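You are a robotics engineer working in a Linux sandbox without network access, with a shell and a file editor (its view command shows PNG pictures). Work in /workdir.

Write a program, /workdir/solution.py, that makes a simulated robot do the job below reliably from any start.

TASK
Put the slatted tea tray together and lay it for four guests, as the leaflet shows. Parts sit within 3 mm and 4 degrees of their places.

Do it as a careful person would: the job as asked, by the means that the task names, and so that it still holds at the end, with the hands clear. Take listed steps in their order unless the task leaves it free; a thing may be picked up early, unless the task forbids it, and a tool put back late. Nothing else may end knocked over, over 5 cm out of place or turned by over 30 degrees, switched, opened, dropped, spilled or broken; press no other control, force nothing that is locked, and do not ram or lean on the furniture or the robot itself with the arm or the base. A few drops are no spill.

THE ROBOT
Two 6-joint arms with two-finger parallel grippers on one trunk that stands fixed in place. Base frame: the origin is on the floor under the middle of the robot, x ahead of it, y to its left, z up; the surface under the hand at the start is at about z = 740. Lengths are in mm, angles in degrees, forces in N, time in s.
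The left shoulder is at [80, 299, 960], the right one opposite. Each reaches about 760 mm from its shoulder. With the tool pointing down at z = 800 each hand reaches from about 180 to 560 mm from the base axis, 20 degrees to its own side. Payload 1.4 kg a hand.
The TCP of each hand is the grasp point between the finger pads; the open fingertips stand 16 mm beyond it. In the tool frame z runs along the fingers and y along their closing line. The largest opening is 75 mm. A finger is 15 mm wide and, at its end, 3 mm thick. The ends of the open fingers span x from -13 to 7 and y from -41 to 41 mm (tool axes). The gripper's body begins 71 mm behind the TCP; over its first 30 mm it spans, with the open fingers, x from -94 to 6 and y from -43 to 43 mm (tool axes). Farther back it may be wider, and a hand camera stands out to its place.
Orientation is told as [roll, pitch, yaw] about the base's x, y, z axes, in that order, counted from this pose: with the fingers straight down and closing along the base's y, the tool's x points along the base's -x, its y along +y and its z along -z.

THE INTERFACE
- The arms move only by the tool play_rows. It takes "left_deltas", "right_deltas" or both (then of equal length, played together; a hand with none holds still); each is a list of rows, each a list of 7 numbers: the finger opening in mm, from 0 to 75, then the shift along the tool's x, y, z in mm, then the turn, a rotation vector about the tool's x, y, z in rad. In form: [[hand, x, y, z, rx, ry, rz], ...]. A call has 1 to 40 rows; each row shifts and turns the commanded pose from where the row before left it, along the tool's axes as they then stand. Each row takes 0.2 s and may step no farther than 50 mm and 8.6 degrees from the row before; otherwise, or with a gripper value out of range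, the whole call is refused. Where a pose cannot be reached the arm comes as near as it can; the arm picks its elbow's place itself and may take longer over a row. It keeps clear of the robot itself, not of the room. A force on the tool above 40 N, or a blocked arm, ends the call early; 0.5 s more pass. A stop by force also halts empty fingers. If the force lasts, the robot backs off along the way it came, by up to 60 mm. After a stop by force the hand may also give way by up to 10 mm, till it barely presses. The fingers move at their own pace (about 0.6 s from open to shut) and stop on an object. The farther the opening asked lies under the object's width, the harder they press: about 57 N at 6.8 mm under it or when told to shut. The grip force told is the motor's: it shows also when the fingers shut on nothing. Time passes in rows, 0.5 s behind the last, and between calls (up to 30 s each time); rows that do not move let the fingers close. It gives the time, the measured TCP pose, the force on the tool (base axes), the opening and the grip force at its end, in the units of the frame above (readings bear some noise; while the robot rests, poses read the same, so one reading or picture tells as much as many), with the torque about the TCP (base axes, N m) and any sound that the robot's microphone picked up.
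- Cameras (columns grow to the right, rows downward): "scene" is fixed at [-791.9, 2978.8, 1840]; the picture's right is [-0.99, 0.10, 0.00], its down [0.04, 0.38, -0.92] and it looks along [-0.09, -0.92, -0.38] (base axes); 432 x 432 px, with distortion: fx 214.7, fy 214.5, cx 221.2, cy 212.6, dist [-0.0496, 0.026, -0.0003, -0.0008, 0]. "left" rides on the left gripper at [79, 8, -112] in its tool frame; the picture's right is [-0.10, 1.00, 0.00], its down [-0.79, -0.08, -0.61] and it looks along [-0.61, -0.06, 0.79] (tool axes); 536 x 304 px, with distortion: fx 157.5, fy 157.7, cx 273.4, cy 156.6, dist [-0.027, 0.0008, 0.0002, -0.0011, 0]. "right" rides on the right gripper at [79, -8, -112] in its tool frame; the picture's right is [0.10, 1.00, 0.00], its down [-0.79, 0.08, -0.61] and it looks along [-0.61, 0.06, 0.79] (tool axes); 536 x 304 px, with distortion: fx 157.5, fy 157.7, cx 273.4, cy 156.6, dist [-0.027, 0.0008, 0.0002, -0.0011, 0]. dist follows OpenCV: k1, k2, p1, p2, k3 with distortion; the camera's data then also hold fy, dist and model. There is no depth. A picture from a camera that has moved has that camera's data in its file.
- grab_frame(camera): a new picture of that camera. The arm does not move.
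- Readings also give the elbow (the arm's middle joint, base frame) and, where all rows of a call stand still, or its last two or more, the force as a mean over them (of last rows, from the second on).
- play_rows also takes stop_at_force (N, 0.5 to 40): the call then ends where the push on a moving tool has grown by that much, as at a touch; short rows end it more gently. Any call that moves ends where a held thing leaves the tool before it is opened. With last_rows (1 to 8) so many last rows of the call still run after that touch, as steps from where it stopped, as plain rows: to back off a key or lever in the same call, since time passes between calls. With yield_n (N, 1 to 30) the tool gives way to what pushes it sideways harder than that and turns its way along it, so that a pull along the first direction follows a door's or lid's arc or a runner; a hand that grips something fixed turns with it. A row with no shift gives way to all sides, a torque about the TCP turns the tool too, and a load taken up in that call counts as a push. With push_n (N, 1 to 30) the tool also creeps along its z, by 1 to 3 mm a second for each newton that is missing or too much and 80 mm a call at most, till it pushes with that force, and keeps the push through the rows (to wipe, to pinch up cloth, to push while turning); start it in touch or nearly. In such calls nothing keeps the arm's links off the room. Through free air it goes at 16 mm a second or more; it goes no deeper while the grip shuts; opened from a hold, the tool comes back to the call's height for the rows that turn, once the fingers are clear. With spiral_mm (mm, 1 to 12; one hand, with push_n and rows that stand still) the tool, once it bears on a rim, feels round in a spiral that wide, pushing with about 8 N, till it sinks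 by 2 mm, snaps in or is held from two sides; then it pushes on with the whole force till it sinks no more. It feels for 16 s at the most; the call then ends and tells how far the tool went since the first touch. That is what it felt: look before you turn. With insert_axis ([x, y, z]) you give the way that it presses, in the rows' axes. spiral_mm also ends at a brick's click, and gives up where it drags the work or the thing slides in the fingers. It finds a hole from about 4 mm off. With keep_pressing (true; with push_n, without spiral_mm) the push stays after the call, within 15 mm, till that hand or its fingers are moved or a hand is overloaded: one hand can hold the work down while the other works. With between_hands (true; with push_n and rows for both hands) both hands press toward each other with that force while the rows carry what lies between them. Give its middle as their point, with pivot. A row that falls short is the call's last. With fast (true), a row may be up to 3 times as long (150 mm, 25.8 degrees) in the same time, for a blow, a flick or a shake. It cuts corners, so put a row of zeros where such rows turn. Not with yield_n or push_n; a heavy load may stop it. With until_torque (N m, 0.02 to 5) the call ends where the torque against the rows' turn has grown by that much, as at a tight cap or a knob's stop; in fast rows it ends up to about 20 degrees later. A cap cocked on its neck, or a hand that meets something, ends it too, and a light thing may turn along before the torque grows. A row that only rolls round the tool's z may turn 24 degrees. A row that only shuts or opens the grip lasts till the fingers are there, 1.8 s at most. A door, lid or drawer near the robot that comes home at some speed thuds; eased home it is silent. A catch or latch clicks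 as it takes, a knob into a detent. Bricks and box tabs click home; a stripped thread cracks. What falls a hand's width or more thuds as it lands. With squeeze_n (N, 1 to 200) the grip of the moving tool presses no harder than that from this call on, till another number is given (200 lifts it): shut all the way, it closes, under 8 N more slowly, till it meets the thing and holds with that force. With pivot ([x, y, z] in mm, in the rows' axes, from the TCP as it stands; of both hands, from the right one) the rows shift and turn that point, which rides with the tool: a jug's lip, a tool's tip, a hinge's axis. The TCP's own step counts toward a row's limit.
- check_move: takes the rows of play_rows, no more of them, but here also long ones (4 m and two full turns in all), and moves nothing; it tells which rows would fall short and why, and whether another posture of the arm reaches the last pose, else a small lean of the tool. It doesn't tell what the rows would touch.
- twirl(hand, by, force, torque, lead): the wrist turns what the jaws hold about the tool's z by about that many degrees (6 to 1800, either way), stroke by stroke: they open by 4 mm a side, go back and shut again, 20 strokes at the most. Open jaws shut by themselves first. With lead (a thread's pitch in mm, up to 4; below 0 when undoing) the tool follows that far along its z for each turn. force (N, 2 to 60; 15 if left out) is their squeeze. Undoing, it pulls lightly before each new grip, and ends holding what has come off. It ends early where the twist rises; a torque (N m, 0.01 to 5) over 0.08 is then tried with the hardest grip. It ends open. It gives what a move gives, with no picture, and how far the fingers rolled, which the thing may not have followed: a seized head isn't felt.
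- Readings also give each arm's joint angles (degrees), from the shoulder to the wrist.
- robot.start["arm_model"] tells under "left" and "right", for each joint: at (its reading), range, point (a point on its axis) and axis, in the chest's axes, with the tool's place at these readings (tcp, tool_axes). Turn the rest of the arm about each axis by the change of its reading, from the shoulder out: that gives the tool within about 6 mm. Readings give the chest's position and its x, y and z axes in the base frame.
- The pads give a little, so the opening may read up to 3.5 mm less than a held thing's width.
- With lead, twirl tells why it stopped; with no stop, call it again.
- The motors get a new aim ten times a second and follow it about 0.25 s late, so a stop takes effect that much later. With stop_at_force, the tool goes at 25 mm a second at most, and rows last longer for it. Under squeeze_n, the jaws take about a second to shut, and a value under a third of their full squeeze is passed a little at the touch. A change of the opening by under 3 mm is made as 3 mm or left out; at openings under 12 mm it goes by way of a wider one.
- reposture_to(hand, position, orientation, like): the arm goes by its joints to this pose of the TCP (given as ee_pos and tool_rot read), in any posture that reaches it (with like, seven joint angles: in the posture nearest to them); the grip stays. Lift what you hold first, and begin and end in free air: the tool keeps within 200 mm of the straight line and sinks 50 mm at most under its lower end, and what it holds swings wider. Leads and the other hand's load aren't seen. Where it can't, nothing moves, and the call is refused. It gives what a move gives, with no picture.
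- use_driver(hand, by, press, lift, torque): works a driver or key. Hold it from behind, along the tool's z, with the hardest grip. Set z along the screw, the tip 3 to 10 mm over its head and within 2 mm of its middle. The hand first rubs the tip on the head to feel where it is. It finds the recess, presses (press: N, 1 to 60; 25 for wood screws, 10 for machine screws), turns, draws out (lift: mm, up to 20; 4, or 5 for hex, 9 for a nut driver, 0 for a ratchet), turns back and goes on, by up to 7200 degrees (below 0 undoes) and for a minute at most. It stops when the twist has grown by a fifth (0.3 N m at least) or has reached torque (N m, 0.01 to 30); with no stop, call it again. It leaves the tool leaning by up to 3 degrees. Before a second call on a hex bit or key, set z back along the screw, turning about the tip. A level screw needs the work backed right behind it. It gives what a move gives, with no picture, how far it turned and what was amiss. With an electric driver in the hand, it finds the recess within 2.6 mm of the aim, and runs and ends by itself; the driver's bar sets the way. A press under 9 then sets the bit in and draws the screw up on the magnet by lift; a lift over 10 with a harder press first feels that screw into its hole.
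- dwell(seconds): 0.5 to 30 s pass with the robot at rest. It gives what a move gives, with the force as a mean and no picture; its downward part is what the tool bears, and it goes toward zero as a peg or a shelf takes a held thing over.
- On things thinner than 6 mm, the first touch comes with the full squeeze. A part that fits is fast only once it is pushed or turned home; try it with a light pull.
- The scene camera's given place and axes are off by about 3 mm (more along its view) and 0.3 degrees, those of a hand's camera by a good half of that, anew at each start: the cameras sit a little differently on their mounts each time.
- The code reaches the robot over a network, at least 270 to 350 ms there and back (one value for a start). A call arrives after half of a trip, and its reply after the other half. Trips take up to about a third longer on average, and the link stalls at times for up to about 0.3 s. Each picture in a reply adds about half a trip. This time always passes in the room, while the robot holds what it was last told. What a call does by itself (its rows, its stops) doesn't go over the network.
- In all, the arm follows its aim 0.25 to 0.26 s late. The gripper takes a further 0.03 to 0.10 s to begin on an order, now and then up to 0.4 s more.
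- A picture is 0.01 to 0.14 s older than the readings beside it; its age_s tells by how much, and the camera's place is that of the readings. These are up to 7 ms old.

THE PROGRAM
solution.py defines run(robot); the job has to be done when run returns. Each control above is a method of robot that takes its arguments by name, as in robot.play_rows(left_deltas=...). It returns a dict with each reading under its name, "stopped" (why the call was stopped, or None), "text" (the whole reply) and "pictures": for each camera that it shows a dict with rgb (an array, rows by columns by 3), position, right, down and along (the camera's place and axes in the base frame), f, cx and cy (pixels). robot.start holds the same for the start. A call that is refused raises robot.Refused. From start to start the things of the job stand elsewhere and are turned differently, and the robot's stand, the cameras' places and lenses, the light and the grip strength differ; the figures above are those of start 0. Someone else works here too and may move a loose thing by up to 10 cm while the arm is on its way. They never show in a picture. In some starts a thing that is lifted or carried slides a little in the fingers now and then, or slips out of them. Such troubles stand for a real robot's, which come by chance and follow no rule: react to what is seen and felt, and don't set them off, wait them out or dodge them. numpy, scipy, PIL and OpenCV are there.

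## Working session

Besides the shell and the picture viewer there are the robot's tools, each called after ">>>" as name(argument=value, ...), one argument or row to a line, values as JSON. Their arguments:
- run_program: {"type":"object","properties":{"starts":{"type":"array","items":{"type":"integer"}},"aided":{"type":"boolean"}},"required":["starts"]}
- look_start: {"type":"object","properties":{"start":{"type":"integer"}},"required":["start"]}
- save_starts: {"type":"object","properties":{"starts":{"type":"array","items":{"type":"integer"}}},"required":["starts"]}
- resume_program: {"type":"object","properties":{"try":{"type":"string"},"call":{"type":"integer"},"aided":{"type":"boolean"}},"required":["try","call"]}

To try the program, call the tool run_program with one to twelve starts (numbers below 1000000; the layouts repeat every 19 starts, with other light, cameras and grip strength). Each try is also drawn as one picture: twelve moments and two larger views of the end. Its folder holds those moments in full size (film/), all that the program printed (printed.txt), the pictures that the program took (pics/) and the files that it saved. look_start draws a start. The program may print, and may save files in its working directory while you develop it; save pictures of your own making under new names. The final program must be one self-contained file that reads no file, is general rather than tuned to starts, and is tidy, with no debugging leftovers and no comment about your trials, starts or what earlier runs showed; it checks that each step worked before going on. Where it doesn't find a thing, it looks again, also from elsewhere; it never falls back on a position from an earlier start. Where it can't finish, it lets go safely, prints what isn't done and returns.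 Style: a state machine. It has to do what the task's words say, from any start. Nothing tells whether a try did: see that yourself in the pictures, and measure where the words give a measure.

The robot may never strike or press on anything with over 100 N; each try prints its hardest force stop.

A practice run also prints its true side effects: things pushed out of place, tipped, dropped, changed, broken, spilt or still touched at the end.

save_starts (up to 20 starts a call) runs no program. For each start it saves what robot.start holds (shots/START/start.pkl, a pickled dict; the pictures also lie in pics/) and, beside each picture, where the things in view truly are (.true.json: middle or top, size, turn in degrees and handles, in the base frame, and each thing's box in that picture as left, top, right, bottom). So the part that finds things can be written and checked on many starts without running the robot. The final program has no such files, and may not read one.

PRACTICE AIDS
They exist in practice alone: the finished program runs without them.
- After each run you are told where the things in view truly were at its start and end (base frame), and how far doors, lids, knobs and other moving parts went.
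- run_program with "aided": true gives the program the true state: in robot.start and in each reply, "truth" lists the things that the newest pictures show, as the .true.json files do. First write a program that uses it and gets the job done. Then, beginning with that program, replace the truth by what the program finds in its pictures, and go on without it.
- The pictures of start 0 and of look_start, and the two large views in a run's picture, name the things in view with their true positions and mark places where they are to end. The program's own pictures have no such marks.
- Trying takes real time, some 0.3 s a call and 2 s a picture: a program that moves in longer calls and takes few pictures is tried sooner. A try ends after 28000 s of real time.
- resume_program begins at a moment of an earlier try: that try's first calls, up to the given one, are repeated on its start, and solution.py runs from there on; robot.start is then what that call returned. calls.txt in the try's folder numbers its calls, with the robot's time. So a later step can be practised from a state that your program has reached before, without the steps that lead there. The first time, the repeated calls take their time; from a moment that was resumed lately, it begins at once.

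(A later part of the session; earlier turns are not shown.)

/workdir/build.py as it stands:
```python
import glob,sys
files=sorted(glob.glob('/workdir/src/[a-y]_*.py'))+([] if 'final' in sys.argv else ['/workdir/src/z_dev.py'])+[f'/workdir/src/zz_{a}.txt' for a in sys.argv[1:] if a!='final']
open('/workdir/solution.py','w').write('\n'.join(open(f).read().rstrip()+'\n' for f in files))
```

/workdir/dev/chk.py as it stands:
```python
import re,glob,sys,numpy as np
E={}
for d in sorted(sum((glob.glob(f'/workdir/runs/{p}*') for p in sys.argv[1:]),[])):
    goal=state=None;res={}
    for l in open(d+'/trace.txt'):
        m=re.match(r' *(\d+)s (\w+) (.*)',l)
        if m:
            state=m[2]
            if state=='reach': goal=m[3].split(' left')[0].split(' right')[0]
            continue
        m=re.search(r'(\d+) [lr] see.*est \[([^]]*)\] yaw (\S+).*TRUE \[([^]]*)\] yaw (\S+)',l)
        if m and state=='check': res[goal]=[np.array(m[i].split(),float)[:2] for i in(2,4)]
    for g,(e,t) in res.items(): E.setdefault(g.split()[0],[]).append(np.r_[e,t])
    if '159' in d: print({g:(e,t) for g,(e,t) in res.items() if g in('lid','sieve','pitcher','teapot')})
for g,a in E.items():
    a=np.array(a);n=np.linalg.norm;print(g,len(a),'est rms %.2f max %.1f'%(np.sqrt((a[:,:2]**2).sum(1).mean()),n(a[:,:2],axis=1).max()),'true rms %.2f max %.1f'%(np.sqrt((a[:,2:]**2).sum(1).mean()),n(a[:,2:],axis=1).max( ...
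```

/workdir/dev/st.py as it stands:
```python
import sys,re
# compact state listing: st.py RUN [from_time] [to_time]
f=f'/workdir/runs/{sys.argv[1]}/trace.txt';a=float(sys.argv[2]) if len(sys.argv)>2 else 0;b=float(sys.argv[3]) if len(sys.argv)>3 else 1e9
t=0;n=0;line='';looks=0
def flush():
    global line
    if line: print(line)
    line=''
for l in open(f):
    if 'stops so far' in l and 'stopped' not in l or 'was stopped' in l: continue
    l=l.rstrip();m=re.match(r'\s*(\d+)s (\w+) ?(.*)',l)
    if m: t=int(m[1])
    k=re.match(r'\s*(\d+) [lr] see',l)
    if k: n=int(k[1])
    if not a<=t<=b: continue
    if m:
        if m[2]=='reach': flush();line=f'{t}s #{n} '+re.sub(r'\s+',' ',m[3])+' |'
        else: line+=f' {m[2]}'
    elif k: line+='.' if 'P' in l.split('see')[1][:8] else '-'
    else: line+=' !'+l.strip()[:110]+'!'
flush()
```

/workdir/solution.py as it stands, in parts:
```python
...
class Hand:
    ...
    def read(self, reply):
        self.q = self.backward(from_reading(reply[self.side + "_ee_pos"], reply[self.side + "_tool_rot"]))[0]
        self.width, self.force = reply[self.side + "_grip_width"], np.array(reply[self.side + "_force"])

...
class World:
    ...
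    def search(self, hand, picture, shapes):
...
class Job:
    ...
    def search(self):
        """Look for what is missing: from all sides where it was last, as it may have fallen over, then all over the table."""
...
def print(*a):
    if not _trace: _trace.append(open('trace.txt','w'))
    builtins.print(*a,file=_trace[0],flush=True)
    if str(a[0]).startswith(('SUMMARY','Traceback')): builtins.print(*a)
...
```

```bash
cd /workdir && python3 dev/st.py 041_start231 | cut -c1-200; python3 dev/chk.py 041_start231; awk '/reach lid/{c++} c>=2' runs/041_start231/trace.txt | head -40 | cut -c1-200
```

```text
 survey------------
47s #25 drip pan left fam 0 at [634.5 183.8 740. ] lean 0 tilt 30 to ('drip pan', array([462.1, 12.9])) |. grasp..... carry.. set_down... put_aside carry.. set_aside... check..
114s #69 drip pan left fam 0 at [634.9 194.8 740.1] lean 0 tilt 30 to ('drip pan', array([465.1, 11.2])) |. grasp.. carry.. set_down........ check....
176s #111 drip pan left fam 0 at [465.4 14.4 748.2] lean 0 tilt 0 to ('drip pan', array([464.4, 11.5])) |. grasp.... carry.. set_down.... check..
222s #143 slat 1 left fam 0 at [ 224.1 -202.8 740. ] lean 0 tilt 10 to ('slat 1', array([536.4, 80.6])) |. grasp.... carry.. set_down....... check...
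295s #187 slat 2 right fam 0 at [ 328.7 -184.1 740. ] lean 0 tilt 0 to ('table', array([ 305., -165.])) |. grasp.. carry.. set_aside.. check..
332s #209 slat 2 left fam 0 at [ 304.9 -165.1 740. ] lean 0 tilt 20 to ('slat 2', array([508.2, 53.3])) |. grasp..... carry.. set_down.... check...
394s #248 slat 3 right fam 0 at [ 340.4 -248. 740. ] lean 0 tilt 0 to ('table', array([ 275., -165.])) |. grasp.. carry.. set_aside.. check..
430s #270 slat 3 left fam 0 at [ 274.8 -165.2 740. ] lean 0 tilt 10 to ('slat 3', array([479.3, 25.6])) |. grasp.. carry.. set_down.. check...
476s #294 slat 4 right fam 0 at [ 408.7 -284.7 740.1] lean 1 tilt 1 to ('slat 4', array([450.4, -1.8])) |. grasp.. carry.. set_down... feel_in. check...
524s #323 slat 5 right fam 0 at [ 447.5 -420.5 740. ] lean 0 tilt 10 to ('slat 5', array([421.2, -29.5])) |. grasp.. carry.. set_down....... check...
581s #361 slat 6 right fam 0 at [ 197. -125.4 740.2] lean 0 tilt 20 to ('slat 6', array([392.5, -57.3])) |. grasp.. carry-. set_down....... feel_in........ check...
664s #419 pitcher right fam 0 at [ 393.9 -475. 739.8] lean 0 tilt 0 to ('pitcher', array([445.6, -54.5])) |. grasp..... carry.. set_down....... check..
739s #464 teapot left fam 2 at [795.1 291.2 739.8] lean 1 tilt 57 to ('table', array([605., 285.])) |. grasp...... carry.. set_aside... check..
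791s #501 teapot left fam 0 at [609.2 284.7 740. ] lean 0 tilt 30 to ('teapot', array([532.4, 27.5])) |. confirm.
799s #505 teapot left fam 0 at [613.6 284. 740. ] lean 0 tilt 30 to ('table', array([575., 255.])) |. grasp..... carry.. set_aside... check..
848s #538 teapot left fam 0 at [575. 255.4 740.1] lean 0 tilt 30 to ('teapot', array([532., 29.])) |. grasp.. carry.. set_down............... check....
933s #599 teapot left fam 0 at [530.9 30.3 788.4] lean 0 tilt 30 to ('teapot', array([531.8, 29.1])) |. grasp.. carry.. set_down....... check..
988s #635 sieve right fam 0 at [ 236.6 -385.2 740.4] lean 0 tilt 0 to ('sieve', array([445.5, -53.9])) |. grasp.... carry.. set_down.. check..
1036s #663 lid left fam 0 at [690.8 348.1 739.8] lean 0 tilt 38 to ('table', array([635., 315.])) |. grasp... carry.. set_aside... check..
1074s #691 lid left fam 0 at [633.5 314.5 740. ] lean 0 tilt 30 to ('lid', array([532.2, 29. ])) |. grasp.. carry.. set_down....... check..
1129s #727 cup 1 right fam 0 at [ 517.7 -203.4 739.8] lean 0 tilt 0 to ('table', array([ 305., -105.])) |. grasp.. carry.. set_aside.. check..
1170s #749 cup 1 left fam 0 at [ 304.5 -105.7 740. ] lean 0 tilt 0 to ('cup 1', array([499.1, 110.8])) |. grasp........ carry.. set_down.......... check...
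1268s #813 cup 2 right fam 0 at [ 580.7 -162.3 739.6] lean 0 tilt 20 to ('cup 2', array([454.1, 68. ])) |. grasp...... carry.. set_down....... check....
1349s #867 cup 2 left fam 0 at [455.8 69.3 788.7] lean 0 tilt 0 to ('cup 2', array([455.4, 67.3])) |. grasp..... carry.. set_down.. check..
1399s #897 cup 3 right fam 0 at [625.1 -85.1 739.7] lean 1 tilt 38 to ('table', array([ 545., -195.])) |. grasp... carry.. set_aside.. check..
1436s #922 cup 3 right fam 0 at [ 547.5 -194.9 739.9] lean 0 tilt 10 to ('cup 3', array([410.1, 24.5])) |. grasp.... carry.. set_down..... check..
1488s #958 cup 4 right fam 0 at [691. -12.9 739.7] lean 1 tilt 58 to ('table', array([ 515., -195.])) |. grasp..- carry.. set_aside... check..
1531s #985 cup 4 right fam 0 at [ 514.8 -195. 739.7] lean 0 tilt 0 to ('cup 4', array([365.5, -18.2])) |. grasp...... carry.. set_down............. check.. inspect.. finish !The tray is laid.! !SUMMAR
drip 1 est rms 0.71 max 0.7 true rms 0.99 max 1.0 err mean [-0.2  0.2] sd [0. 0.]
slat 6 est rms 0.51 max 1.0 true rms 1.15 max 1.7 err mean [0.48 0.05] sd [0.61 0.42]
pitcher 1 est rms 1.25 max 1.3 true rms 1.36 max 1.4 err mean [ 0.7 -0.7] sd [0. 0.]
teapot 1 est rms 0.95 max 0.9 true rms 0.72 max 0.7 err mean [1.5 0.7] sd [0. 0.]
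sieve 1 est rms 0.78 max 0.8 true rms 0.99 max 1.0 err mean [-1.3 -0.2] sd [0. 0.]
lid 1 est rms 1.30 max 1.3 true rms 1.98 max 2.0 err mean [-0.9  0.2] sd [0. 0.]
cup 4 est rms 1.05 max 1.6 true rms 1.32 max 1.8 err mean [-0.55 -0.38] sd [0.27 0.24]
  1074s reach lid left fam 0 at [633.5 314.5 740. ] lean 0 tilt 30 to ('lid', array([532.2,  29. ]))
    693 l see  2F P0.95   grasp [29.9 -2.2 51.9  0.1  0.1 -0.1] M[633.4 314.3 754.5] L0 T[637.0, 326.0, 754.0] 7.0 0
  1076s grasp 
    695 l see  3F P1.00   grasp [ 9.8 -0.1 16.7  0.1  0.   0.7] M[633.4 314.4 754.5] L0 T[637.0, 326.0, 754.0] 7.0 0
    697 l see  1  P0.91   grasp [1.2 0.3 0.2 0.1 0.1 0.4] M[632.7 314.3 754.4] L0 T[637.0, 326.0, 754.0] 7.0 0
  1086s carry width 12.9
    700 l see  2F P0.89   inhand [-0.1 -0.1  0.7 -0.   0.5  0.2]
    702 l see 15F P1.00   est [-0.8  1.7 30.3] yaw -0.0 lean 0.3 TRUE [-1.4  1.4 32. ] yaw 0.0 tilt 1 inhand [ 0.4 -0.1 -0.6 -0.1  0.   0.2]
  1091s set_down 
    704 l see 15F P0.85   est [ 0.1 -0.8 15.1] yaw -0.0 lean 0.4 TRUE [-1.4 -1.4 17. ] yaw -0.0 tilt 1 inhand [ 0.6 -0.  -0.7  0.1  0.3  0. ]
    707 l see 15F P0.89   est [ 0.7  0.3 12.1] yaw 0.0 lean 0.4 TRUE [ 0.  0. 14.] yaw -0.0 tilt 1 inhand [ 0.8  0.  -0.5  0.2 -0.1 -0.1]
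    710 l see 15F P0.85   est [ 1.   1.7 12.8] yaw 0.0 lean 0.3 TRUE [ 0.   1.4 15. ] yaw -0.0 tilt 0 inhand [ 1.   0.1 -0.6  0.4 -0.4 -0.2]
    713 l see 15F P0.89   est [ 0.9  0.9 14.1] yaw -0.0 lean 0.2 TRUE [ 0.  0. 16.] yaw -0.0 tilt 0 inhand [ 1.1  0.1 -0.6  0.3 -0.9 -0.3]
    716 l see 15F P0.89   est [-0.4 -0.6 15. ] yaw 0.0 lean 0.6 TRUE [-1.4 -1.4 17. ] yaw -0.0 tilt 1 inhand [ 1.3  0.1 -0.6  0.3 -1.5 -0.3]
    719 l see 15F P0.89   est [ 0.6 -0.8 12.4] yaw -0.0 lean 0.4 TRUE [ 0.  -1.4 14. ] yaw -0.0 tilt 1 inhand [ 1.4  0.1 -0.6  0.4 -1.8 -0.4]
    721 l see 14F P0.88   est [-0.3  0.9 -0.7] yaw 0.0 lean 0.1 TRUE [-1.4  0.   1. ] yaw -0.0 tilt 1 inhand [ 1.7  0.1 -0.5  0.3 -1.8 -0.4]
  1118s check width 20.9
    725 l see 14F P0.79   est [-0.4  1.1 -0. ] yaw 0.0 lean 0.0 TRUE [-1.4  1.4  0. ] yaw -0.0 tilt 0 M[533.3  28.3 852.1] L0 T[543.0, 38.0, 851.0] -18.0 0
    727 l see 13F P0.93   est [-0.5  1.2 -0. ] yaw -0.0 lean 0.0 TRUE [-1.4  1.4  0. ] yaw -0.0 tilt 0 M[533.5  28.2 852. ] L0 T[543.0, 38.0, 851.0] -18.0 0
  1129s reach cup 1 right fam 0 at [ 517.7 -203.4  739.8] lean 0 tilt 0 to ('table', array([ 305., -105.]))
    730 r see  7F P1.00   grasp [ 3.6  0.9 58.6 -0.1  0.8  0.1] M[ 517.8 -203.5  755.8] L0 T[531.0, -193.0, 756.0] -120.0 0
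  1136s grasp 
    732 r see  4F P1.00   grasp [-0.1  1.4 20.3 -0.4 -0.3  0.5] M[ 517.8 -203.5  755.8] L0 T[531.0, -193.0, 756.0] -120.0 0
    734 r see  2  P1.00   grasp [-1.   0.8  1.9 -0.3 -0.2 -0. ] M[ 517.8 -203.5  755.8] L0 T[531.0, -193.0, 756.0] -120.0 0
  1147s carry width 46.7
    737 r see  5F P0.98   inhand [1.8 0.1 3.2 0.2 0.5 0.4]
    739 r see  4F P0.98   est [ 2.2 -0.6 25.8] yaw 0.0 lean 0.3 inhand [1.9 0.1 2.7 0.3 0.6 0.4]
  1152s set_aside 
    741 r see  3F P0.98   est [-0.2 -0.3  7. ] yaw -0.0 lean 0.1 inhand [2.  0.1 2.5 0.4 0.6 0.4]
    743 r see  2  P0.93   est [-1.1 -0.8  0.1] yaw 0.0 lean 0.3 inhand [2.  0.1 2.4 0.4 0.5 0.4]
  1161s check width 56.6
    747 r see  5F P1.00   est [-0.5 -0.9  0. ] yaw -0.0 lean 0.0 M[ 304.5 -105.9  756. ] L0 T[316.0, -100.0, 756.0] -180.0 0
    749 r see  7F P1.00   est [-0.5 -0.7  0. ] yaw 0.0 lean 0.0 M[ 304.5 -105.7  756. ] L0 T[316.0, -100.0, 756.0] -180.0 0
  1170s reach cup 1 left fam 0 at [ 304.5 -105.7  740. ] lean 0 tilt 0 to ('cup 1', array([499.1, 110.8]))
    752 l see  3F P1.00   grasp [-0.1 -3.5 54.9  0.   0.9  0.7] M[ 304.5 -105.8  756.1] L0 T[316.0, -100.0, 756.0] -180.0 0
  1178s grasp 
    754 l see  3F P1.00   grasp [-2.4  1.6 19.5 -0.3 -0.2  0.1] M[ 304.5 -105.7  756.1] L0 T[316.0, -100.0, 756.0] -180.0 0
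    757 l see  3F P1.00   grasp [-0.3 -1.5 22.8  0.1 -0.1  0. ] M[ 304.6 -105.7  756.1] L0 T[316.0, -100.0, 756.0] -180.0 0
    760 l see  3F P1.00   grasp [ 0.6  1.8 16.3 -0.5 -0.1 -0.1] M[ 304.6 -105.7  756.1] L0 T[316.0, -100.0, 756.0] -180.0 0
    763 l see  3F P1.00   grasp [ 0.6 -0.8 20.1  0.2 -0.1  0. ] M[ 304.7 -105.6  756.1] L0 T[316.0, -100.0, 756.0] -180.0 0
```

```bash
cd /workdir && python3 build.py final && sed -n 1,40p solution.py && wc solution.py && python3 - <<'E'
import ast,re,collections
src=open('/workdir/solution.py').read();t=ast.parse(src)
names=collections.Counter(re.findall(r'[A-Za-z_]\w*',src))
defs=[n.name for n in ast.walk(t) if isinstance(n,(ast.FunctionDef,ast.ClassDef))]+[x.id for n in t.body if isinstance(n,ast.Assign) for a in n.targets for x in ast.walk(a) if isinstance(x,ast.Name)]+[a.asname or a.name for n in ast.walk(t) if isinstance(n,(ast.Import,ast.ImportFrom)) for a in n.names]
print('unused',[d for d in defs if names[d]<2])
print('longest',max(map(len,src.split('\n'))))
print([l for l in src.split('\n') if re.search(r'open\(|pickle|truth|imwrite|DEV|TODO',l)])
E
grep -n "print(" solution.py
```

```text
"""Put the slatted tea tray together and lay it for four guests.

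The hand cameras keep a model of the table up to date by fitting the parts' outlines to each picture; the same fit
calibrates the arms. A planner picks arm and grasp for each part, and a state machine works through the leaflet.
Lengths are in mm, angles in degrees, poses are 4 x 4 matrices in the base frame.
"""
from itertools import permutations, product
from typing import NamedTuple

import cv2
import numpy as np
from scipy.spatial.transform import Rotation

TABLE = 740.0
UP = np.array([0.0, 0.0, 1.0])


# ---------------------------------------------------------------------------------------------------------- geometry

def turn(axis, degrees):
    """Rotation matrices about a coordinate axis."""
    angle = np.radians(degrees)
    j, k = (axis + 1) % 3, (axis + 2) % 3
    R = np.zeros(np.shape(angle) + (3, 3))
    R[..., axis, axis] = 1
    R[..., j, j] = R[..., k, k] = np.cos(angle)
    R[..., k, j] = np.sin(angle)
    R[..., j, k] = -np.sin(angle)
    return R


def pose(position=(0, 0, 0), R=np.eye(3)):
    position = np.asarray(position, float)
    T = np.zeros(np.broadcast_shapes(position.shape[:-1], R.shape[:-2]) + (4, 4))
    T[..., :3, :3], T[..., :3, 3], T[..., 3, 3] = R, position, 1
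    return T


def flat(x, y, z, yaw=0.0):
    return pose(np.stack(np.broadcast_arrays(x, y, z), -1), turn(2, yaw))
  2254  14873 120711 solution.py
unused []
longest 141
[]
1892:                print(f"{state.__name__}: {trouble}")
1896:        print("Not done: " + ", ".join(undone) if undone else "The tray is laid.")
1937:            print(f"no way to take the {self.part.shape.name} to its place")
```

>>> run_program(
  starts=[304,305,306,307,308,309,310,311,312,313,314,315],
)

```text
start 304: the program ran to its end; ended at 1072 s after 731 calls; force stops 0; side effects: none; picture: runs/042_start304/film.png
truly, at the start (base frame, mm): drip pan middle [419.0, 589.0, 752.0], turned 2.0 degrees; slat middle [314.0, 63.0, 746.0], turned 3.0 degrees; slat middle [388.0, 90.0, 746.0], turned -7.0 degrees; slat middle [459.0, 75.0, 746.0], turned -7.0 degrees; slat middle [515.0, 99.0, 746.0], turned 0.0 degrees; slat middle [571.0, 60.0, 746.0], turned -4.0 degrees; slat middle [737.0, 167.0, 746.0], turned 94.0 degrees; clay teapot middle [436.0, 734.0, 768.0], turned -87.0 degrees; clay teapot lid middle [361.0, 767.0, 754.0], turned -117.0 degrees; tea pitcher middle [465.0, -101.0, 773.0], turned 40.0 degrees; tea sieve middle [374.0, -110.0, 753.0], turned -77.0 degrees; tasting cup middle [554.0, 397.0, 756.0], turned 27.0 degrees; tasting cup middle [596.0, 541.0, 756.0], turned -177.0 degrees; tasting cup middle [591.0, 239.0, 756.0], turned 106.0 degrees; tea tray frame middle [420.0, 350.0, 764.0], turned -90.0 degrees; jasmine middle [475.0, -690.0, 758.0], turned -65.0 degrees
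truly, at the end (base frame, mm): drip pan middle [420.0, 351.0, 760.0], turned 90.0 degrees; slat middle [421.0, 451.0, 782.0], turned 90.0 degrees; slat middle [421.0, 411.0, 782.0], turned 90.0 degrees; slat middle [421.0, 371.0, 782.0], turned 90.0 degrees; slat middle [420.0, 332.0, 782.0], turned 90.0 degrees; slat middle [419.0, 292.0, 782.0], turned -90.0 degrees; slat middle [420.0, 252.0, 782.0], turned 90.0 degrees; clay teapot middle [455.0, 410.0, 816.0], turned -91.0 degrees; clay teapot lid middle [456.0, 411.0, 851.0], turned -152.0 degrees; tea pitcher middle [455.0, 292.0, 821.0], turned 90.0 degrees; tea sieve middle [456.0, 293.0, 853.0], turned -26.0 degrees; tasting cup middle [373.0, 444.0, 804.0], turned 76.0 degrees; tasting cup middle [373.0, 321.0, 804.0], turned 133.0 degrees; tasting cup middle [372.0, 382.0, 804.0], turned -56.0 degrees; tasting cup middle [374.0, 259.0, 804.0], turned 103.0 degrees; tea tray frame middle [420.0, 351.0, 764.0], turned -90.0 degrees
The tray is laid.

start 305: the program ran to its end; ended at 889 s after 560 calls; force stops 0; side effects: none; picture: runs/042_start305/film.png
truly, at the start (base frame, mm): drip pan middle [339.0, 600.0, 752.0], turned -2.0 degrees; slat middle [231.0, 61.0, 746.0], turned -6.0 degrees; slat middle [298.0, 110.0, 746.0], turned -1.0 degrees; slat middle [352.0, 71.0, 746.0], turned 5.0 degrees; slat middle [413.0, 79.0, 746.0], turned -2.0 degrees; slat middle [464.0, 75.0, 746.0], turned 0.0 degrees; slat middle [522.0, 92.0, 746.0], turned 175.0 degrees; clay teapot middle [318.0, 859.0, 768.0], turned -161.0 degrees; tea pitcher middle [545.0, -111.0, 773.0], turned -35.0 degrees; tea sieve middle [330.0, -109.0, 753.0], turned 169.0 degrees; tasting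 cup middle [505.0, 387.0, 756.0], turned 121.0 degrees; tasting cup middle [515.0, 544.0, 756.0], turned 67.0 degrees; tasting cup middle [487.0, 309.0, 756.0], turned -19.0 degrees; tasting cup middle [497.0, 227.0, 756.0], turned 38.0 degrees; tea tray frame middle [320.0, 350.0, 764.0], turned -90.0 degrees; jasmine middle [375.0, -690.0, 758.0], turned -65.0 degrees
truly, at the end (base frame, mm): drip pan middle [320.0, 350.0, 760.0], turned 90.0 degrees; slat middle [320.0, 251.0, 782.0], turned 90.0 degrees; slat middle [321.0, 410.0, 782.0], turned 90.0 degrees; slat middle [320.0, 450.0, 782.0], turned 90.0 degrees; slat middle [320.0, 370.0, 782.0], turned 90.0 degrees; slat middle [321.0, 331.0, 782.0], turned 90.0 degrees; slat middle [320.0, 291.0, 782.0], turned 90.0 degrees; clay teapot middle [355.0, 408.0, 816.0], turned -91.0 degrees; clay teapot lid middle [354.0, 409.0, 851.0], turned 26.0 degrees; tea pitcher middle [356.0, 290.0, 821.0], turned 90.0 degrees; tea sieve middle [355.0, 290.0, 853.0], turned -41.0 degrees; tasting cup middle [272.0, 319.0, 804.0], turned 160.0 degrees; tasting cup middle [272.0, 257.0, 804.0], turned 36.0 degrees; tasting cup middle [273.0, 380.0, 804.0], turned 40.0 degrees; tasting cup middle [272.0, 443.0, 804.0], turned 48.0 degrees; tea tray frame middle [320.0, 350.0, 764.0], turned -90.0 degrees
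The tray is laid.

start 306: the program ran to its end; ended at 1074 s after 699 calls; force stops 0; side effects: none; picture: runs/042_start306/film.png
truly, at the start (base frame, mm): drip pan middle [357.0, 591.0, 752.0], turned 5.0 degrees; slat middle [243.0, 313.0, 746.0], turned 3.0 degrees; slat middle [292.0, 78.0, 746.0], turned -15.0 degrees; slat middle [402.0, 83.0, 746.0], turned -6.0 degrees; slat middle [462.0, 94.0, 746.0], turned 1.0 degrees; slat middle [526.0, 107.0, 746.0], turned -6.0 degrees; slat middle [583.0, 84.0, 746.0], turned 1.0 degrees; clay teapot middle [462.0, 853.0, 768.0], turned -55.0 degrees; clay teapot lid middle [547.0, 677.0, 754.0], turned -93.0 degrees; tea pitcher middle [472.0, -67.0, 773.0], turned -78.0 degrees; tea sieve middle [312.0, -89.0, 753.0], turned 176.0 degrees; tasting cup middle [565.0, 609.0, 756.0], turned -2.0 degrees; tasting cup middle [571.0, 290.0, 756.0], turned 39.0 degrees; tasting cup middle [559.0, 412.0, 756.0], turned -119.0 degrees; tasting cup middle [647.0, 12.0, 756.0], turned 113.0 degrees; tea tray frame middle [370.0, 350.0, 764.0], turned -90.0 degrees
truly, at the end (base frame, mm): drip pan middle [371.0, 351.0, 760.0], turned 90.0 degrees; slat middle [370.0, 251.0, 782.0], turned 90.0 degrees; slat middle [370.0, 450.0, 782.0], turned 90.0 degrees; slat middle [369.0, 411.0, 782.0], turned 90.0 degrees; slat middle [370.0, 371.0, 782.0], turned 90.0 degrees; slat middle [370.0, 331.0, 782.0], turned 90.0 degrees; slat middle [371.0, 291.0, 782.0], turned 90.0 degrees; clay teapot middle [406.0, 409.0, 816.0], turned -90.0 degrees; clay teapot lid middle [405.0, 410.0, 851.0], turned 130.0 degrees; tea pitcher middle [404.0, 290.0, 821.0], turned 91.0 degrees; tea sieve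 middle [406.0, 289.0, 853.0], turned -165.0 degrees; tasting cup middle [323.0, 319.0, 804.0], turned -74.0 degrees; tasting cup middle [323.0, 382.0, 804.0], turned -112.0 degrees; tasting cup middle [323.0, 444.0, 804.0], turned -161.0 degrees; tasting cup middle [323.0, 257.0, 804.0], turned 1.0 degrees; tea tray frame middle [370.0, 350.0, 764.0], turned -90.0 degrees
The tray is laid.

start 307: the program ran to its end; ended at 2160 s after 1382 calls; force stops 0; side effects: none; picture: runs/042_start307/film.png
truly, at the start (base frame, mm): drip pan middle [644.0, 195.0, 752.0], turned -52.0 degrees; slat middle [209.0, -121.0, 746.0], turned -52.0 degrees; slat middle [236.0, -198.0, 746.0], turned -44.0 degrees; slat middle [342.0, -176.0, 746.0], turned -47.0 degrees; slat middle [354.0, -240.0, 746.0], turned -49.0 degrees; slat middle [423.0, -276.0, 746.0], turned -47.0 degrees; slat middle [465.0, -411.0, 746.0], turned 32.0 degrees; clay teapot middle [802.0, 307.0, 768.0], turned 14.0 degrees; clay teapot lid middle [694.0, 362.0, 754.0], turned 7.0 degrees; tea pitcher middle [413.0, -466.0, 773.0], turned -47.0 degrees; tea sieve middle [253.0, -379.0, 753.0], turned 44.0 degrees; tasting cup middle [699.0, 1.0, 756.0], turned 34.0 degrees; tasting cup middle [635.0, -73.0, 756.0], turned -37.0 degrees; tasting cup middle [593.0, -151.0, 756.0], turned -35.0 degrees; tasting cup middle [531.0, -193.0, 756.0], turned -120.0 degrees; tea tray frame middle [474.0, 21.0, 764.0], turned -135.0 degrees
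truly, at the end (base frame, mm): drip pan middle [473.0, 21.0, 760.0], turned 45.0 degrees; slat middle [403.0, -48.0, 782.0], turned -135.0 degrees; slat middle [546.0, 91.0, 782.0], turned 45.0 degrees; slat middle [517.0, 63.0, 782.0], turned 45.0 degrees; slat middle [487.0, 36.0, 782.0], turned 45.0 degrees; slat middle [460.0, 7.0, 782.0], turned -135.0 degrees; slat middle [432.0, -20.0, 782.0], turned 45.0 degrees; clay teapot middle [540.0, 40.0, 816.0], turned -134.0 degrees; clay teapot lid middle [540.0, 41.0, 851.0], turned 24.0 degrees; tea pitcher middle [455.0, -46.0, 821.0], turned 48.0 degrees; tea sieve middle [456.0, -46.0, 853.0], turned 58.0 degrees; tasting cup middle [375.0, -11.0, 804.0], turned 41.0 degrees; tasting cup middle [419.0, 32.0, 804.0], turned 37.0 degrees; tasting cup middle [463.0, 77.0, 804.0], turned -7.0 degrees; tasting cup middle [507.0, 121.0, 804.0], turned 47.0 degrees
set_down: the sieve or its place has shifted
The tray is laid.

start 308: the program ran to its end; ended at 1133 s after 760 calls; force stops 0; side effects: none; picture: runs/042_start308/film.png
truly, at the start (base frame, mm): drip pan middle [326.0, 629.0, 752.0], turned 0.0 degrees; slat middle [240.0, 166.0, 746.0], turned 2.0 degrees; slat middle [295.0, 149.0, 746.0], turned 1.0 degrees; slat middle [357.0, 135.0, 746.0], turned -6.0 degrees; slat middle [415.0, 149.0, 746.0], turned 0.0 degrees; slat middle [479.0, 146.0, 746.0], turned 2.0 degrees; slat middle [609.0, 63.0, 746.0], turned 3.0 degrees; clay teapot middle [509.0, 823.0, 768.0], turned 29.0 degrees; clay teapot lid middle [235.0, 908.0, 754.0], turned 101.0 degrees; tea pitcher middle [478.0, 0.0, 773.0], turned -39.0 degrees; tea sieve middle [365.0, -100.0, 753.0],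 turned 68.0 degrees; tasting cup middle [512.0, 690.0, 756.0], turned 54.0 degrees; tasting cup middle [466.0, 481.0, 756.0], turned -119.0 degrees; tasting cup middle [460.0, 365.0, 756.0], turned -89.0 degrees; tasting cup middle [469.0, 283.0, 756.0], turned -87.0 degrees; tea tray frame middle [320.0, 400.0, 764.0], turned -90.0 degrees
truly, at the end (base frame, mm): drip pan middle [321.0, 401.0, 760.0], turned 90.0 degrees; slat middle [321.0, 342.0, 782.0], turned 90.0 degrees; slat middle [320.0, 501.0, 782.0], turned 90.0 degrees; slat middle [320.0, 461.0, 782.0], turned 90.0 degrees; slat middle [319.0, 421.0, 782.0], turned 90.0 degrees; slat middle [321.0, 382.0, 782.0], turned 90.0 degrees; slat middle [321.0, 302.0, 782.0], turned -90.0 degrees; clay teapot middle [355.0, 460.0, 816.0], turned -90.0 degrees; clay teapot lid middle [354.0, 462.0, 851.0], turned 95.0 degrees; tea pitcher middle [354.0, 341.0, 821.0], turned 90.0 degrees; tea sieve middle [355.0, 341.0, 853.0], turned -123.0 degrees; tasting cup middle [272.0, 309.0, 804.0], turned 64.0 degrees; tasting cup middle [273.0, 432.0, 804.0], turned -89.0 degrees; tasting cup middle [272.0, 371.0, 804.0], turned -119.0 degrees; tasting cup middle [271.0, 494.0, 804.0], turned -118.0 degrees; tea tray frame middle [320.0, 401.0, 764.0], turned -90.0 degrees
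The tray is laid.

start 309: the program ran to its end; ended at 1058 s after 675 calls; force stops 0; side effects: none; picture: runs/042_start309/film.png
truly, at the start (base frame, mm): drip pan middle [382.0, 601.0, 752.0], turned 0.0 degrees; slat middle [260.0, 108.0, 746.0], turned 15.0 degrees; slat middle [344.0, 53.0, 746.0], turned 169.0 degrees; slat middle [408.0, 20.0, 746.0], turned -179.0 degrees; slat middle [471.0, 106.0, 746.0], turned -1.0 degrees; slat middle [525.0, 91.0, 746.0], turned 1.0 degrees; slat middle [615.0, 12.0, 746.0], turned -25.0 degrees; clay teapot middle [388.0, 793.0, 768.0], turned -15.0 degrees; clay teapot lid middle [285.0, 768.0, 754.0], turned -4.0 degrees; tea pitcher middle [486.0, -49.0, 773.0], turned 67.0 degrees; tea sieve middle [427.0, -156.0, 753.0], turned -174.0 degrees; tasting cup middle [596.0, 521.0, 756.0], turned 88.0 degrees; tasting cup middle [535.0, 404.0, 756.0], turned -154.0 degrees; tasting cup middle [537.0, 309.0, 756.0], turned -78.0 degrees; tasting cup middle [600.0, 232.0, 756.0], turned -113.0 degrees; tea tray frame middle [370.0, 350.0, 764.0], turned -90.0 degrees
truly, at the end (base frame, mm): drip pan middle [370.0, 351.0, 760.0], turned 90.0 degrees; slat middle [369.0, 450.0, 782.0], turned 90.0 degrees; slat middle [371.0, 411.0, 782.0], turned -90.0 degrees; slat middle [370.0, 330.0, 782.0], turned -90.0 degrees; slat middle [371.0, 371.0, 782.0], turned 90.0 degrees; slat middle [371.0, 291.0, 782.0], turned 90.0 degrees; slat middle [370.0, 251.0, 782.0], turned -90.0 degrees; clay teapot middle [405.0, 411.0, 816.0], turned -89.0 degrees; clay teapot lid middle [405.0, 413.0, 851.0], turned 156.0 degrees; tea pitcher middle [405.0, 290.0, 821.0], turned 89.0 degrees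; tea sieve middle [404.0, 290.0, 853.0], turned -174.0 degrees; tasting cup middle [325.0, 258.0, 804.0], turned 139.0 degrees; tasting cup middle [322.0, 381.0, 804.0], turned -132.0 degrees; tasting cup middle [323.0, 443.0, 804.0], turned -87.0 degrees; tasting cup middle [323.0, 321.0, 804.0], turned -112.0 degrees; tea tray frame middle [370.0, 350.0, 764.0], turned -90.0 degrees
The tray is laid.

start 310: the program ran to its end; ended at 954 s after 619 calls; force stops 0; side effects: none; picture: runs/042_start310/film.png
truly, at the start (base frame, mm): drip pan middle [395.0, 590.0, 752.0], turned 0.0 degrees; slat middle [277.0, 79.0, 746.0], turned -3.0 degrees; slat middle [341.0, 114.0, 746.0], turned 1.0 degrees; slat middle [401.0, 67.0, 746.0], turned -6.0 degrees; slat middle [476.0, 74.0, 746.0], turned 1.0 degrees; slat middle [525.0, 91.0, 746.0], turned 1.0 degrees; slat middle [646.0, 15.0, 746.0], turned -72.0 degrees; clay teapot middle [434.0, 774.0, 768.0], turned -100.0 degrees; clay teapot lid middle [254.0, 714.0, 754.0], turned -74.0 degrees; tea pitcher middle [471.0, -95.0, 773.0], turned -11.0 degrees; tea sieve middle [315.0, -127.0, 753.0], turned 99.0 degrees; tasting cup middle [573.0, 544.0, 756.0], turned 125.0 degrees; tasting cup middle [600.0, 293.0, 756.0], turned 84.0 degrees; tasting cup middle [521.0, 334.0, 756.0], turned 154.0 degrees; tasting cup middle [594.0, 206.0, 756.0], turned 125.0 degrees; tea tray frame middle [370.0, 350.0, 764.0], turned -90.0 degrees
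truly, at the end (base frame, mm): drip pan middle [368.0, 350.0, 760.0], turned 90.0 degrees; slat middle [370.0, 450.0, 782.0], turned 90.0 degrees; slat middle [371.0, 410.0, 782.0], turned 90.0 degrees; slat middle [370.0, 369.0, 782.0], turned 90.0 degrees; slat middle [371.0, 330.0, 782.0], turned 90.0 degrees; slat middle [370.0, 290.0, 782.0], turned 90.0 degrees; slat middle [370.0, 250.0, 782.0], turned -90.0 degrees; clay teapot middle [405.0, 409.0, 816.0], turned -90.0 degrees; clay teapot lid middle [404.0, 411.0, 851.0], turned -141.0 degrees; tea pitcher middle [405.0, 289.0, 821.0], turned 90.0 degrees; tea sieve middle [404.0, 290.0, 853.0], turned -180.0 degrees; tasting cup middle [325.0, 258.0, 804.0], turned 176.0 degrees; tasting cup middle [324.0, 320.0, 804.0], turned 35.0 degrees; tasting cup middle [323.0, 442.0, 804.0], turned -94.0 degrees; tasting cup middle [323.0, 382.0, 804.0], turned -3.0 degrees; tea tray frame middle [370.0, 350.0, 764.0], turned -90.0 degrees
The tray is laid.

start 311: the program ran to its end; ended at 1307 s after 869 calls; force stops 0; side effects: none; picture: runs/042_start311/film.png
truly, at the start (base frame, mm): drip pan middle [377.0, 614.0, 752.0], turned -16.0 degrees; slat middle [285.0, 77.0, 746.0], turned 1.0 degrees; slat middle [357.0, 78.0, 746.0], turned 0.0 degrees; slat middle [409.0, 61.0, 746.0], turned 4.0 degrees; slat middle [472.0, 103.0, 746.0], turned 3.0 degrees; slat middle [531.0, 122.0, 746.0], turned -1.0 degrees; slat middle [659.0, 32.0, 746.0], turned 67.0 degrees; clay teapot middle [458.0, 823.0, 768.0], turned 138.0 degrees; clay teapot lid middle [295.0, 817.0, 754.0], turned -4.0 degrees; tea pitcher middle [476.0, -135.0, 773.0], turned 58.0 degrees; tea sieve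 middle [323.0, -75.0, 753.0], turned 21.0 degrees; tasting cup middle [497.0, 470.0, 756.0], turned -91.0 degrees; tasting cup middle [562.0, 380.0, 756.0], turned 155.0 degrees; tasting cup middle [564.0, 551.0, 756.0], turned 150.0 degrees; tasting cup middle [566.0, 293.0, 756.0], turned 148.0 degrees; tea tray frame middle [370.0, 350.0, 764.0], turned -90.0 degrees
truly, at the end (base frame, mm): drip pan middle [368.0, 350.0, 760.0], turned 90.0 degrees; slat middle [369.0, 450.0, 782.0], turned 90.0 degrees; slat middle [370.0, 331.0, 782.0], turned 90.0 degrees; slat middle [370.0, 370.0, 782.0], turned 90.0 degrees; slat middle [370.0, 411.0, 782.0], turned 90.0 degrees; slat middle [371.0, 291.0, 782.0], turned 90.0 degrees; slat middle [369.0, 251.0, 782.0], turned 90.0 degrees; clay teapot middle [405.0, 410.0, 816.0], turned -90.0 degrees; clay teapot lid middle [405.0, 412.0, 851.0], turned -174.0 degrees; tea pitcher middle [406.0, 290.0, 821.0], turned 91.0 degrees; tea sieve middle [405.0, 291.0, 853.0], turned 74.0 degrees; tasting cup middle [323.0, 318.0, 804.0], turned 28.0 degrees; tasting cup middle [322.0, 444.0, 804.0], turned 116.0 degrees; tasting cup middle [324.0, 257.0, 804.0], turned -159.0 degrees; tasting cup middle [323.0, 382.0, 804.0], turned -1.0 degrees; tea tray frame middle [370.0, 351.0, 764.0], turned -90.0 degrees
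The tray is laid.

start 312: the program ran to its end; ended at 1068 s after 686 calls; force stops 0; side effects: none; picture: runs/042_start312/film.png
truly, at the start (base frame, mm): drip pan middle [329.0, 597.0, 752.0], turned 1.0 degrees; slat middle [231.0, 119.0, 746.0], turned 0.0 degrees; slat middle [283.0, 89.0, 746.0], turned 5.0 degrees; slat middle [364.0, 77.0, 746.0], turned 0.0 degrees; slat middle [427.0, 107.0, 746.0], turned -1.0 degrees; slat middle [475.0, 91.0, 746.0], turned 1.0 degrees; slat middle [547.0, 105.0, 746.0], turned 6.0 degrees; clay teapot middle [332.0, 766.0, 768.0], turned -119.0 degrees; clay teapot lid middle [237.0, 779.0, 754.0], turned -17.0 degrees; tea pitcher middle [670.0, 72.0, 773.0], turned -50.0 degrees; tea sieve middle [406.0, -79.0, 753.0], turned 113.0 degrees; tasting cup middle [545.0, 522.0, 756.0], turned 87.0 degrees; tasting cup middle [484.0, 413.0, 756.0], turned 126.0 degrees; tasting cup middle [529.0, 314.0, 756.0], turned 58.0 degrees; tasting cup middle [480.0, 236.0, 756.0], turned -92.0 degrees; tea tray frame middle [320.0, 350.0, 764.0], turned -90.0 degrees
truly, at the end (base frame, mm): drip pan middle [320.0, 351.0, 760.0], turned 90.0 degrees; slat middle [320.0, 371.0, 782.0], turned 90.0 degrees; slat middle [320.0, 412.0, 782.0], turned 90.0 degrees; slat middle [319.0, 451.0, 782.0], turned 90.0 degrees; slat middle [319.0, 331.0, 782.0], turned 90.0 degrees; slat middle [320.0, 292.0, 782.0], turned 90.0 degrees; slat middle [321.0, 252.0, 782.0], turned 90.0 degrees; clay teapot middle [355.0, 410.0, 816.0], turned -90.0 degrees; clay teapot lid middle [354.0, 412.0, 851.0], turned -40.0 degrees; tea pitcher middle [356.0, 291.0, 821.0], turned 90.0 degrees; tea sieve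 middle [355.0, 292.0, 853.0], turned -90.0 degrees; tasting cup middle [275.0, 257.0, 804.0], turned 104.0 degrees; tasting cup middle [272.0, 444.0, 804.0], turned 92.0 degrees; tasting cup middle [274.0, 320.0, 804.0], turned 66.0 degrees; tasting cup middle [274.0, 383.0, 804.0], turned -25.0 degrees; tea tray frame middle [320.0, 351.0, 764.0], turned -90.0 degrees
The tray is laid.

start 313: the program ran to its end; ended at 1295 s after 851 calls; force stops 0; side effects: none; picture: runs/042_start313/film.png
truly, at the start (base frame, mm): drip pan middle [416.0, 614.0, 752.0], turned -5.0 degrees; slat middle [332.0, 116.0, 746.0], turned -9.0 degrees; slat middle [394.0, 86.0, 746.0], turned 1.0 degrees; slat middle [449.0, 118.0, 746.0], turned -4.0 degrees; slat middle [512.0, 88.0, 746.0], turned 5.0 degrees; slat middle [571.0, 105.0, 746.0], turned -2.0 degrees; slat middle [654.0, 59.0, 746.0], turned -10.0 degrees; clay teapot middle [535.0, 779.0, 768.0], turned 47.0 degrees; clay teapot lid middle [369.0, 786.0, 754.0], turned 151.0 degrees; tea pitcher middle [382.0, -199.0, 773.0], turned -89.0 degrees; tea sieve middle [354.0, -56.0, 753.0], turned 117.0 degrees; tasting cup middle [618.0, 531.0, 756.0], turned 151.0 degrees; tasting cup middle [556.0, 438.0, 756.0], turned -106.0 degrees; tasting cup middle [665.0, 318.0, 756.0], turned -96.0 degrees; tasting cup middle [590.0, 350.0, 756.0], turned -89.0 degrees; tea tray frame middle [420.0, 350.0, 764.0], turned -90.0 degrees
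truly, at the end (base frame, mm): drip pan middle [419.0, 351.0, 760.0], turned 90.0 degrees; slat middle [420.0, 450.0, 782.0], turned 90.0 degrees; slat middle [420.0, 371.0, 782.0], turned 90.0 degrees; slat middle [420.0, 410.0, 782.0], turned 90.0 degrees; slat middle [421.0, 330.0, 782.0], turned 90.0 degrees; slat middle [420.0, 291.0, 782.0], turned -90.0 degrees; slat middle [419.0, 251.0, 782.0], turned -90.0 degrees; clay teapot middle [454.0, 410.0, 816.0], turned -89.0 degrees; clay teapot lid middle [453.0, 410.0, 851.0], turned 149.0 degrees; tea pitcher middle [455.0, 291.0, 821.0], turned 90.0 degrees; tea sieve middle [455.0, 289.0, 853.0], turned -153.0 degrees; tasting cup middle [373.0, 256.0, 804.0], turned 171.0 degrees; tasting cup middle [372.0, 382.0, 804.0], turned -157.0 degrees; tasting cup middle [374.0, 319.0, 804.0], turned -136.0 degrees; tasting cup middle [372.0, 443.0, 804.0], turned 82.0 degrees; tea tray frame middle [420.0, 350.0, 764.0], turned -90.0 degrees
carry: the left arm was stopped: stopped in row 7 (left hand): the held thing left the tool; the commanded pose is now the measured one
grasp: the left arm was stopped: stopped in row 6 (left hand): the held thing left the tool; the commanded pose is now the measured one
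carry: the left arm was stopped: stopped in row 4 (left hand): the held thing left the tool; the commanded pose is now the measured one
The tray is laid.

start 314: the program ran to its end; ended at 945 s after 599 calls; force stops 0; side effects: none; picture: runs/042_start314/film.png
truly, at the start (base frame, mm): drip pan middle [309.0, 593.0, 752.0], turned 0.0 degrees; slat middle [209.0, 95.0, 746.0], turned 1.0 degrees; slat middle [301.0, 73.0, 746.0], turned -5.0 degrees; slat middle [365.0, 78.0, 746.0], turned -178.0 degrees; slat middle [415.0, 99.0, 746.0], turned 0.0 degrees; slat middle [485.0, 68.0, 746.0], turned -3.0 degrees; slat middle [635.0, 34.0, 746.0], turned 47.0 degrees; clay teapot middle [459.0, 770.0, 768.0], turned 161.0 degrees; clay teapot lid middle [258.0, 765.0, 754.0], turned 132.0 degrees; tea pitcher middle [271.0, -118.0, 773.0], turned 70.0 degrees; tea sieve middle [396.0, -80.0, 753.0], turned -72.0 degrees; tasting cup middle [539.0, 538.0, 756.0], turned -109.0 degrees; tasting cup middle [529.0, 421.0, 756.0], turned -55.0 degrees; tasting cup middle [451.0, 331.0, 756.0], turned -94.0 degrees; tasting cup middle [528.0, 318.0, 756.0], turned 116.0 degrees; tea tray frame middle [320.0, 350.0, 764.0], turned -90.0 degrees
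truly, at the end (base frame, mm): drip pan middle [321.0, 351.0, 760.0], turned 90.0 degrees; slat middle [320.0, 250.0, 782.0], turned 90.0 degrees; slat middle [320.0, 450.0, 782.0], turned 90.0 degrees; slat middle [319.0, 370.0, 782.0], turned -90.0 degrees; slat middle [320.0, 330.0, 782.0], turned 90.0 degrees; slat middle [320.0, 410.0, 782.0], turned 90.0 degrees; slat middle [321.0, 290.0, 782.0], turned 90.0 degrees; clay teapot middle [356.0, 408.0, 816.0], turned -91.0 degrees; clay teapot lid middle [355.0, 409.0, 851.0], turned -17.0 degrees; tea pitcher middle [354.0, 290.0, 821.0], turned 92.0 degrees; tea sieve middle [355.0, 289.0, 853.0], turned 61.0 degrees; tasting cup middle [272.0, 257.0, 804.0], turned 22.0 degrees; tasting cup middle [273.0, 443.0, 804.0], turned -93.0 degrees; tasting cup middle [272.0, 380.0, 804.0], turned 27.0 degrees; tasting cup middle [273.0, 318.0, 804.0], turned 156.0 degrees; tea tray frame middle [320.0, 350.0, 764.0], turned -90.0 degrees
grasp: the drip pan is not where it was
The tray is laid.

start 315: the program ran to its end; ended at 1103 s after 743 calls; force stops 0; side effects: none; picture: runs/042_start315/film.png
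truly, at the start (base frame, mm): drip pan middle [361.0, -9.0, 752.0], turned 1.0 degrees; slat middle [233.0, -534.0, 746.0], turned -1.0 degrees; slat middle [299.0, -519.0, 746.0], turned 2.0 degrees; slat middle [359.0, -507.0, 746.0], turned -5.0 degrees; slat middle [414.0, -531.0, 746.0], turned -1.0 degrees; slat middle [470.0, -535.0, 746.0], turned 5.0 degrees; slat middle [544.0, -501.0, 746.0], turned -4.0 degrees; clay teapot middle [456.0, 217.0, 768.0], turned -73.0 degrees; clay teapot lid middle [298.0, 162.0, 754.0], turned -74.0 degrees; tea pitcher middle [401.0, -684.0, 773.0], turned 139.0 degrees; tea sieve middle [302.0, -736.0, 753.0], turned -25.0 degrees; tasting cup middle [529.0, -97.0, 756.0], turned 149.0 degrees; tasting cup middle [473.0, -281.0, 756.0], turned 136.0 degrees; tasting cup middle [517.0, -362.0, 756.0], turned -6.0 degrees; tea tray frame middle [320.0, -250.0, 764.0], turned -90.0 degrees
truly, at the end (base frame, mm): drip pan middle [319.0, -251.0, 760.0], turned 90.0 degrees; slat middle [320.0, -310.0, 782.0], turned 90.0 degrees; slat middle [319.0, -151.0, 782.0], turned 90.0 degrees; slat middle [320.0, -190.0, 782.0], turned 90.0 degrees; slat middle [319.0, -231.0, 782.0], turned 90.0 degrees; slat middle [321.0, -270.0, 782.0], turned 90.0 degrees; slat middle [320.0, -350.0, 782.0], turned 90.0 degrees; clay teapot middle [355.0, -193.0, 816.0], turned -90.0 degrees; clay teapot lid middle [355.0, -191.0, 851.0], turned -56.0 degrees; tea pitcher middle [354.0, -310.0, 821.0], turned 91.0 degrees; tea sieve middle [356.0, -311.0, 853.0], turned -82.0 degrees; tasting cup middle [272.0, -344.0, 804.0], turned -82.0 degrees; tasting cup middle [272.0, -283.0, 804.0], turned -69.0 degrees; tasting cup middle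 [272.0, -220.0, 804.0], turned -164.0 degrees; tasting cup middle [272.0, -158.0, 804.0], turned -125.0 degrees; tea tray frame middle [320.0, -250.0, 764.0], turned -90.0 degrees
grasp: the slat is not where it was
carry: the right arm was stopped: stopped in row 4 (right hand): the held thing left the tool; the commanded pose is now the measured one
The tray is laid.
```

```bash
cd /workdir && ls runs/042_start309 runs/042_start309/film; cat dev/fin.py; cat dev/chk.py
```

```text
runs/042_start309:
calls.txt
film
film.png
pics
printed.txt
solution.py

runs/042_start309/film:
00_0s.png
01_39s.png
02_75s.png
03_132s.png
04_187s.png
05_258s.png
06_359s.png
07_495s.png
08_645s.png
09_795s.png
10_938s.png
11_1058s.png
# worst true errors at the end of aided runs, from the last truth of each part
import sys,os
from runlib import *
for name in sorted(os.listdir('/workdir/runs')):
    if not name.startswith(tuple(sys.argv[1:])) or not os.path.exists(f'/workdir/runs/{name}/log.pkl'): continue
    L=pickle.load(open(f'/workdir/runs/{name}/log.pkl','rb'));ts=[l['truth'] for l in L['looks'] if l['state']=='inspect' and l['truth']][-2:]
    if not ts: print(name,'no inspect');continue
    T={(t['name'],*np.round(np.array(t['centre'][:2])/15)):t for tt in ts for t in tt if t['name'] in NAME};F=[t for t in T.values() if t['name']=='tea tray frame'][0];B=inverse(flat(*F['centre'][:2],0,F['yaw']));w={}
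    G={PAN:[(0,0,760,0)],SLAT:[(x,0,782,0) for x in range(-100,101,40)],TEAPOT:[(-59,35,816,0)],PITCHER:[(60,35,821,180)],LID:[(-60,35,851,0)],SIEVE:[(60,35,853,0)],CUP:[(x,-47,804,0) for x in (-93,-31,31,93)]}
    for t in T.values():
        sh=NAME[t['name']]
        if sh is FRAME: continue
        p=apply(B,np.array([t['centre']]))[0];g=min(G[sh],key=lambda g:length(p-g[:3]));w[sh.name]=np.maximum(w.get(sh.name,0),(length(p-g[:3]),abs(wrap(t['yaw']-F['yaw']-g[3],sh.period)) if sh.period else 0,t['tilt']))
    print(name,' '.join(f"{k[-7:]} {v[0]:.1f}"+(f'/{v[1]:.0f}' if v[1] else '')+(f' TILT{v[2]}' if v[2]>1 else '')+('!!' if v[0]>2.7 or v[1]>3 else '') for k,v in w.items()))
import re,glob,sys,numpy as np
E={}
for d in sorted(sum((glob.glob(f'/workdir/runs/{p}*') for p in sys.argv[1:]),[])):
    goal=state=None;res={}
    for l in open(d+'/trace.txt'):
        m=re.match(r' *(\d+)s (\w+) (.*)',l)
        if m:
            state=m[2]
            if state=='reach': goal=m[3].split(' left')[0].split(' right')[0]
            continue
        m=re.search(r'(\d+) [lr] see.*est \[([^]]*)\] yaw (\S+).*TRUE \[([^]]*)\] yaw (\S+)',l)
        if m and state=='check': res[goal]=[np.array(m[i].split(),float)[:2] for i in(2,4)]
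    for g,(e,t) in res.items(): E.setdefault(g.split()[0],[]).append(np.r_[e,t])
    if '159' in d: print({g:(e,t) for g,(e,t) in res.items() if g in('lid','sieve','pitcher','teapot')})
for g,a in E.items():
    a=np.array(a);n=np.linalg.norm;print(g,len(a),'est rms %.2f max %.1f'%(np.sqrt((a[:,:2]**2).sum(1).mean()),n(a[:,:2],axis=1).max()),'true rms %.2f max %.1f'%(np.sqrt((a[:,2:]**2).sum(1).mean()),n(a[:,2:],axis=1).max()),'err mean',(a[:,2:]-a[:,:2]).mean(0).round(2),'sd',(a[:,2:]-a[:,:2]).std(0).round(2))
```

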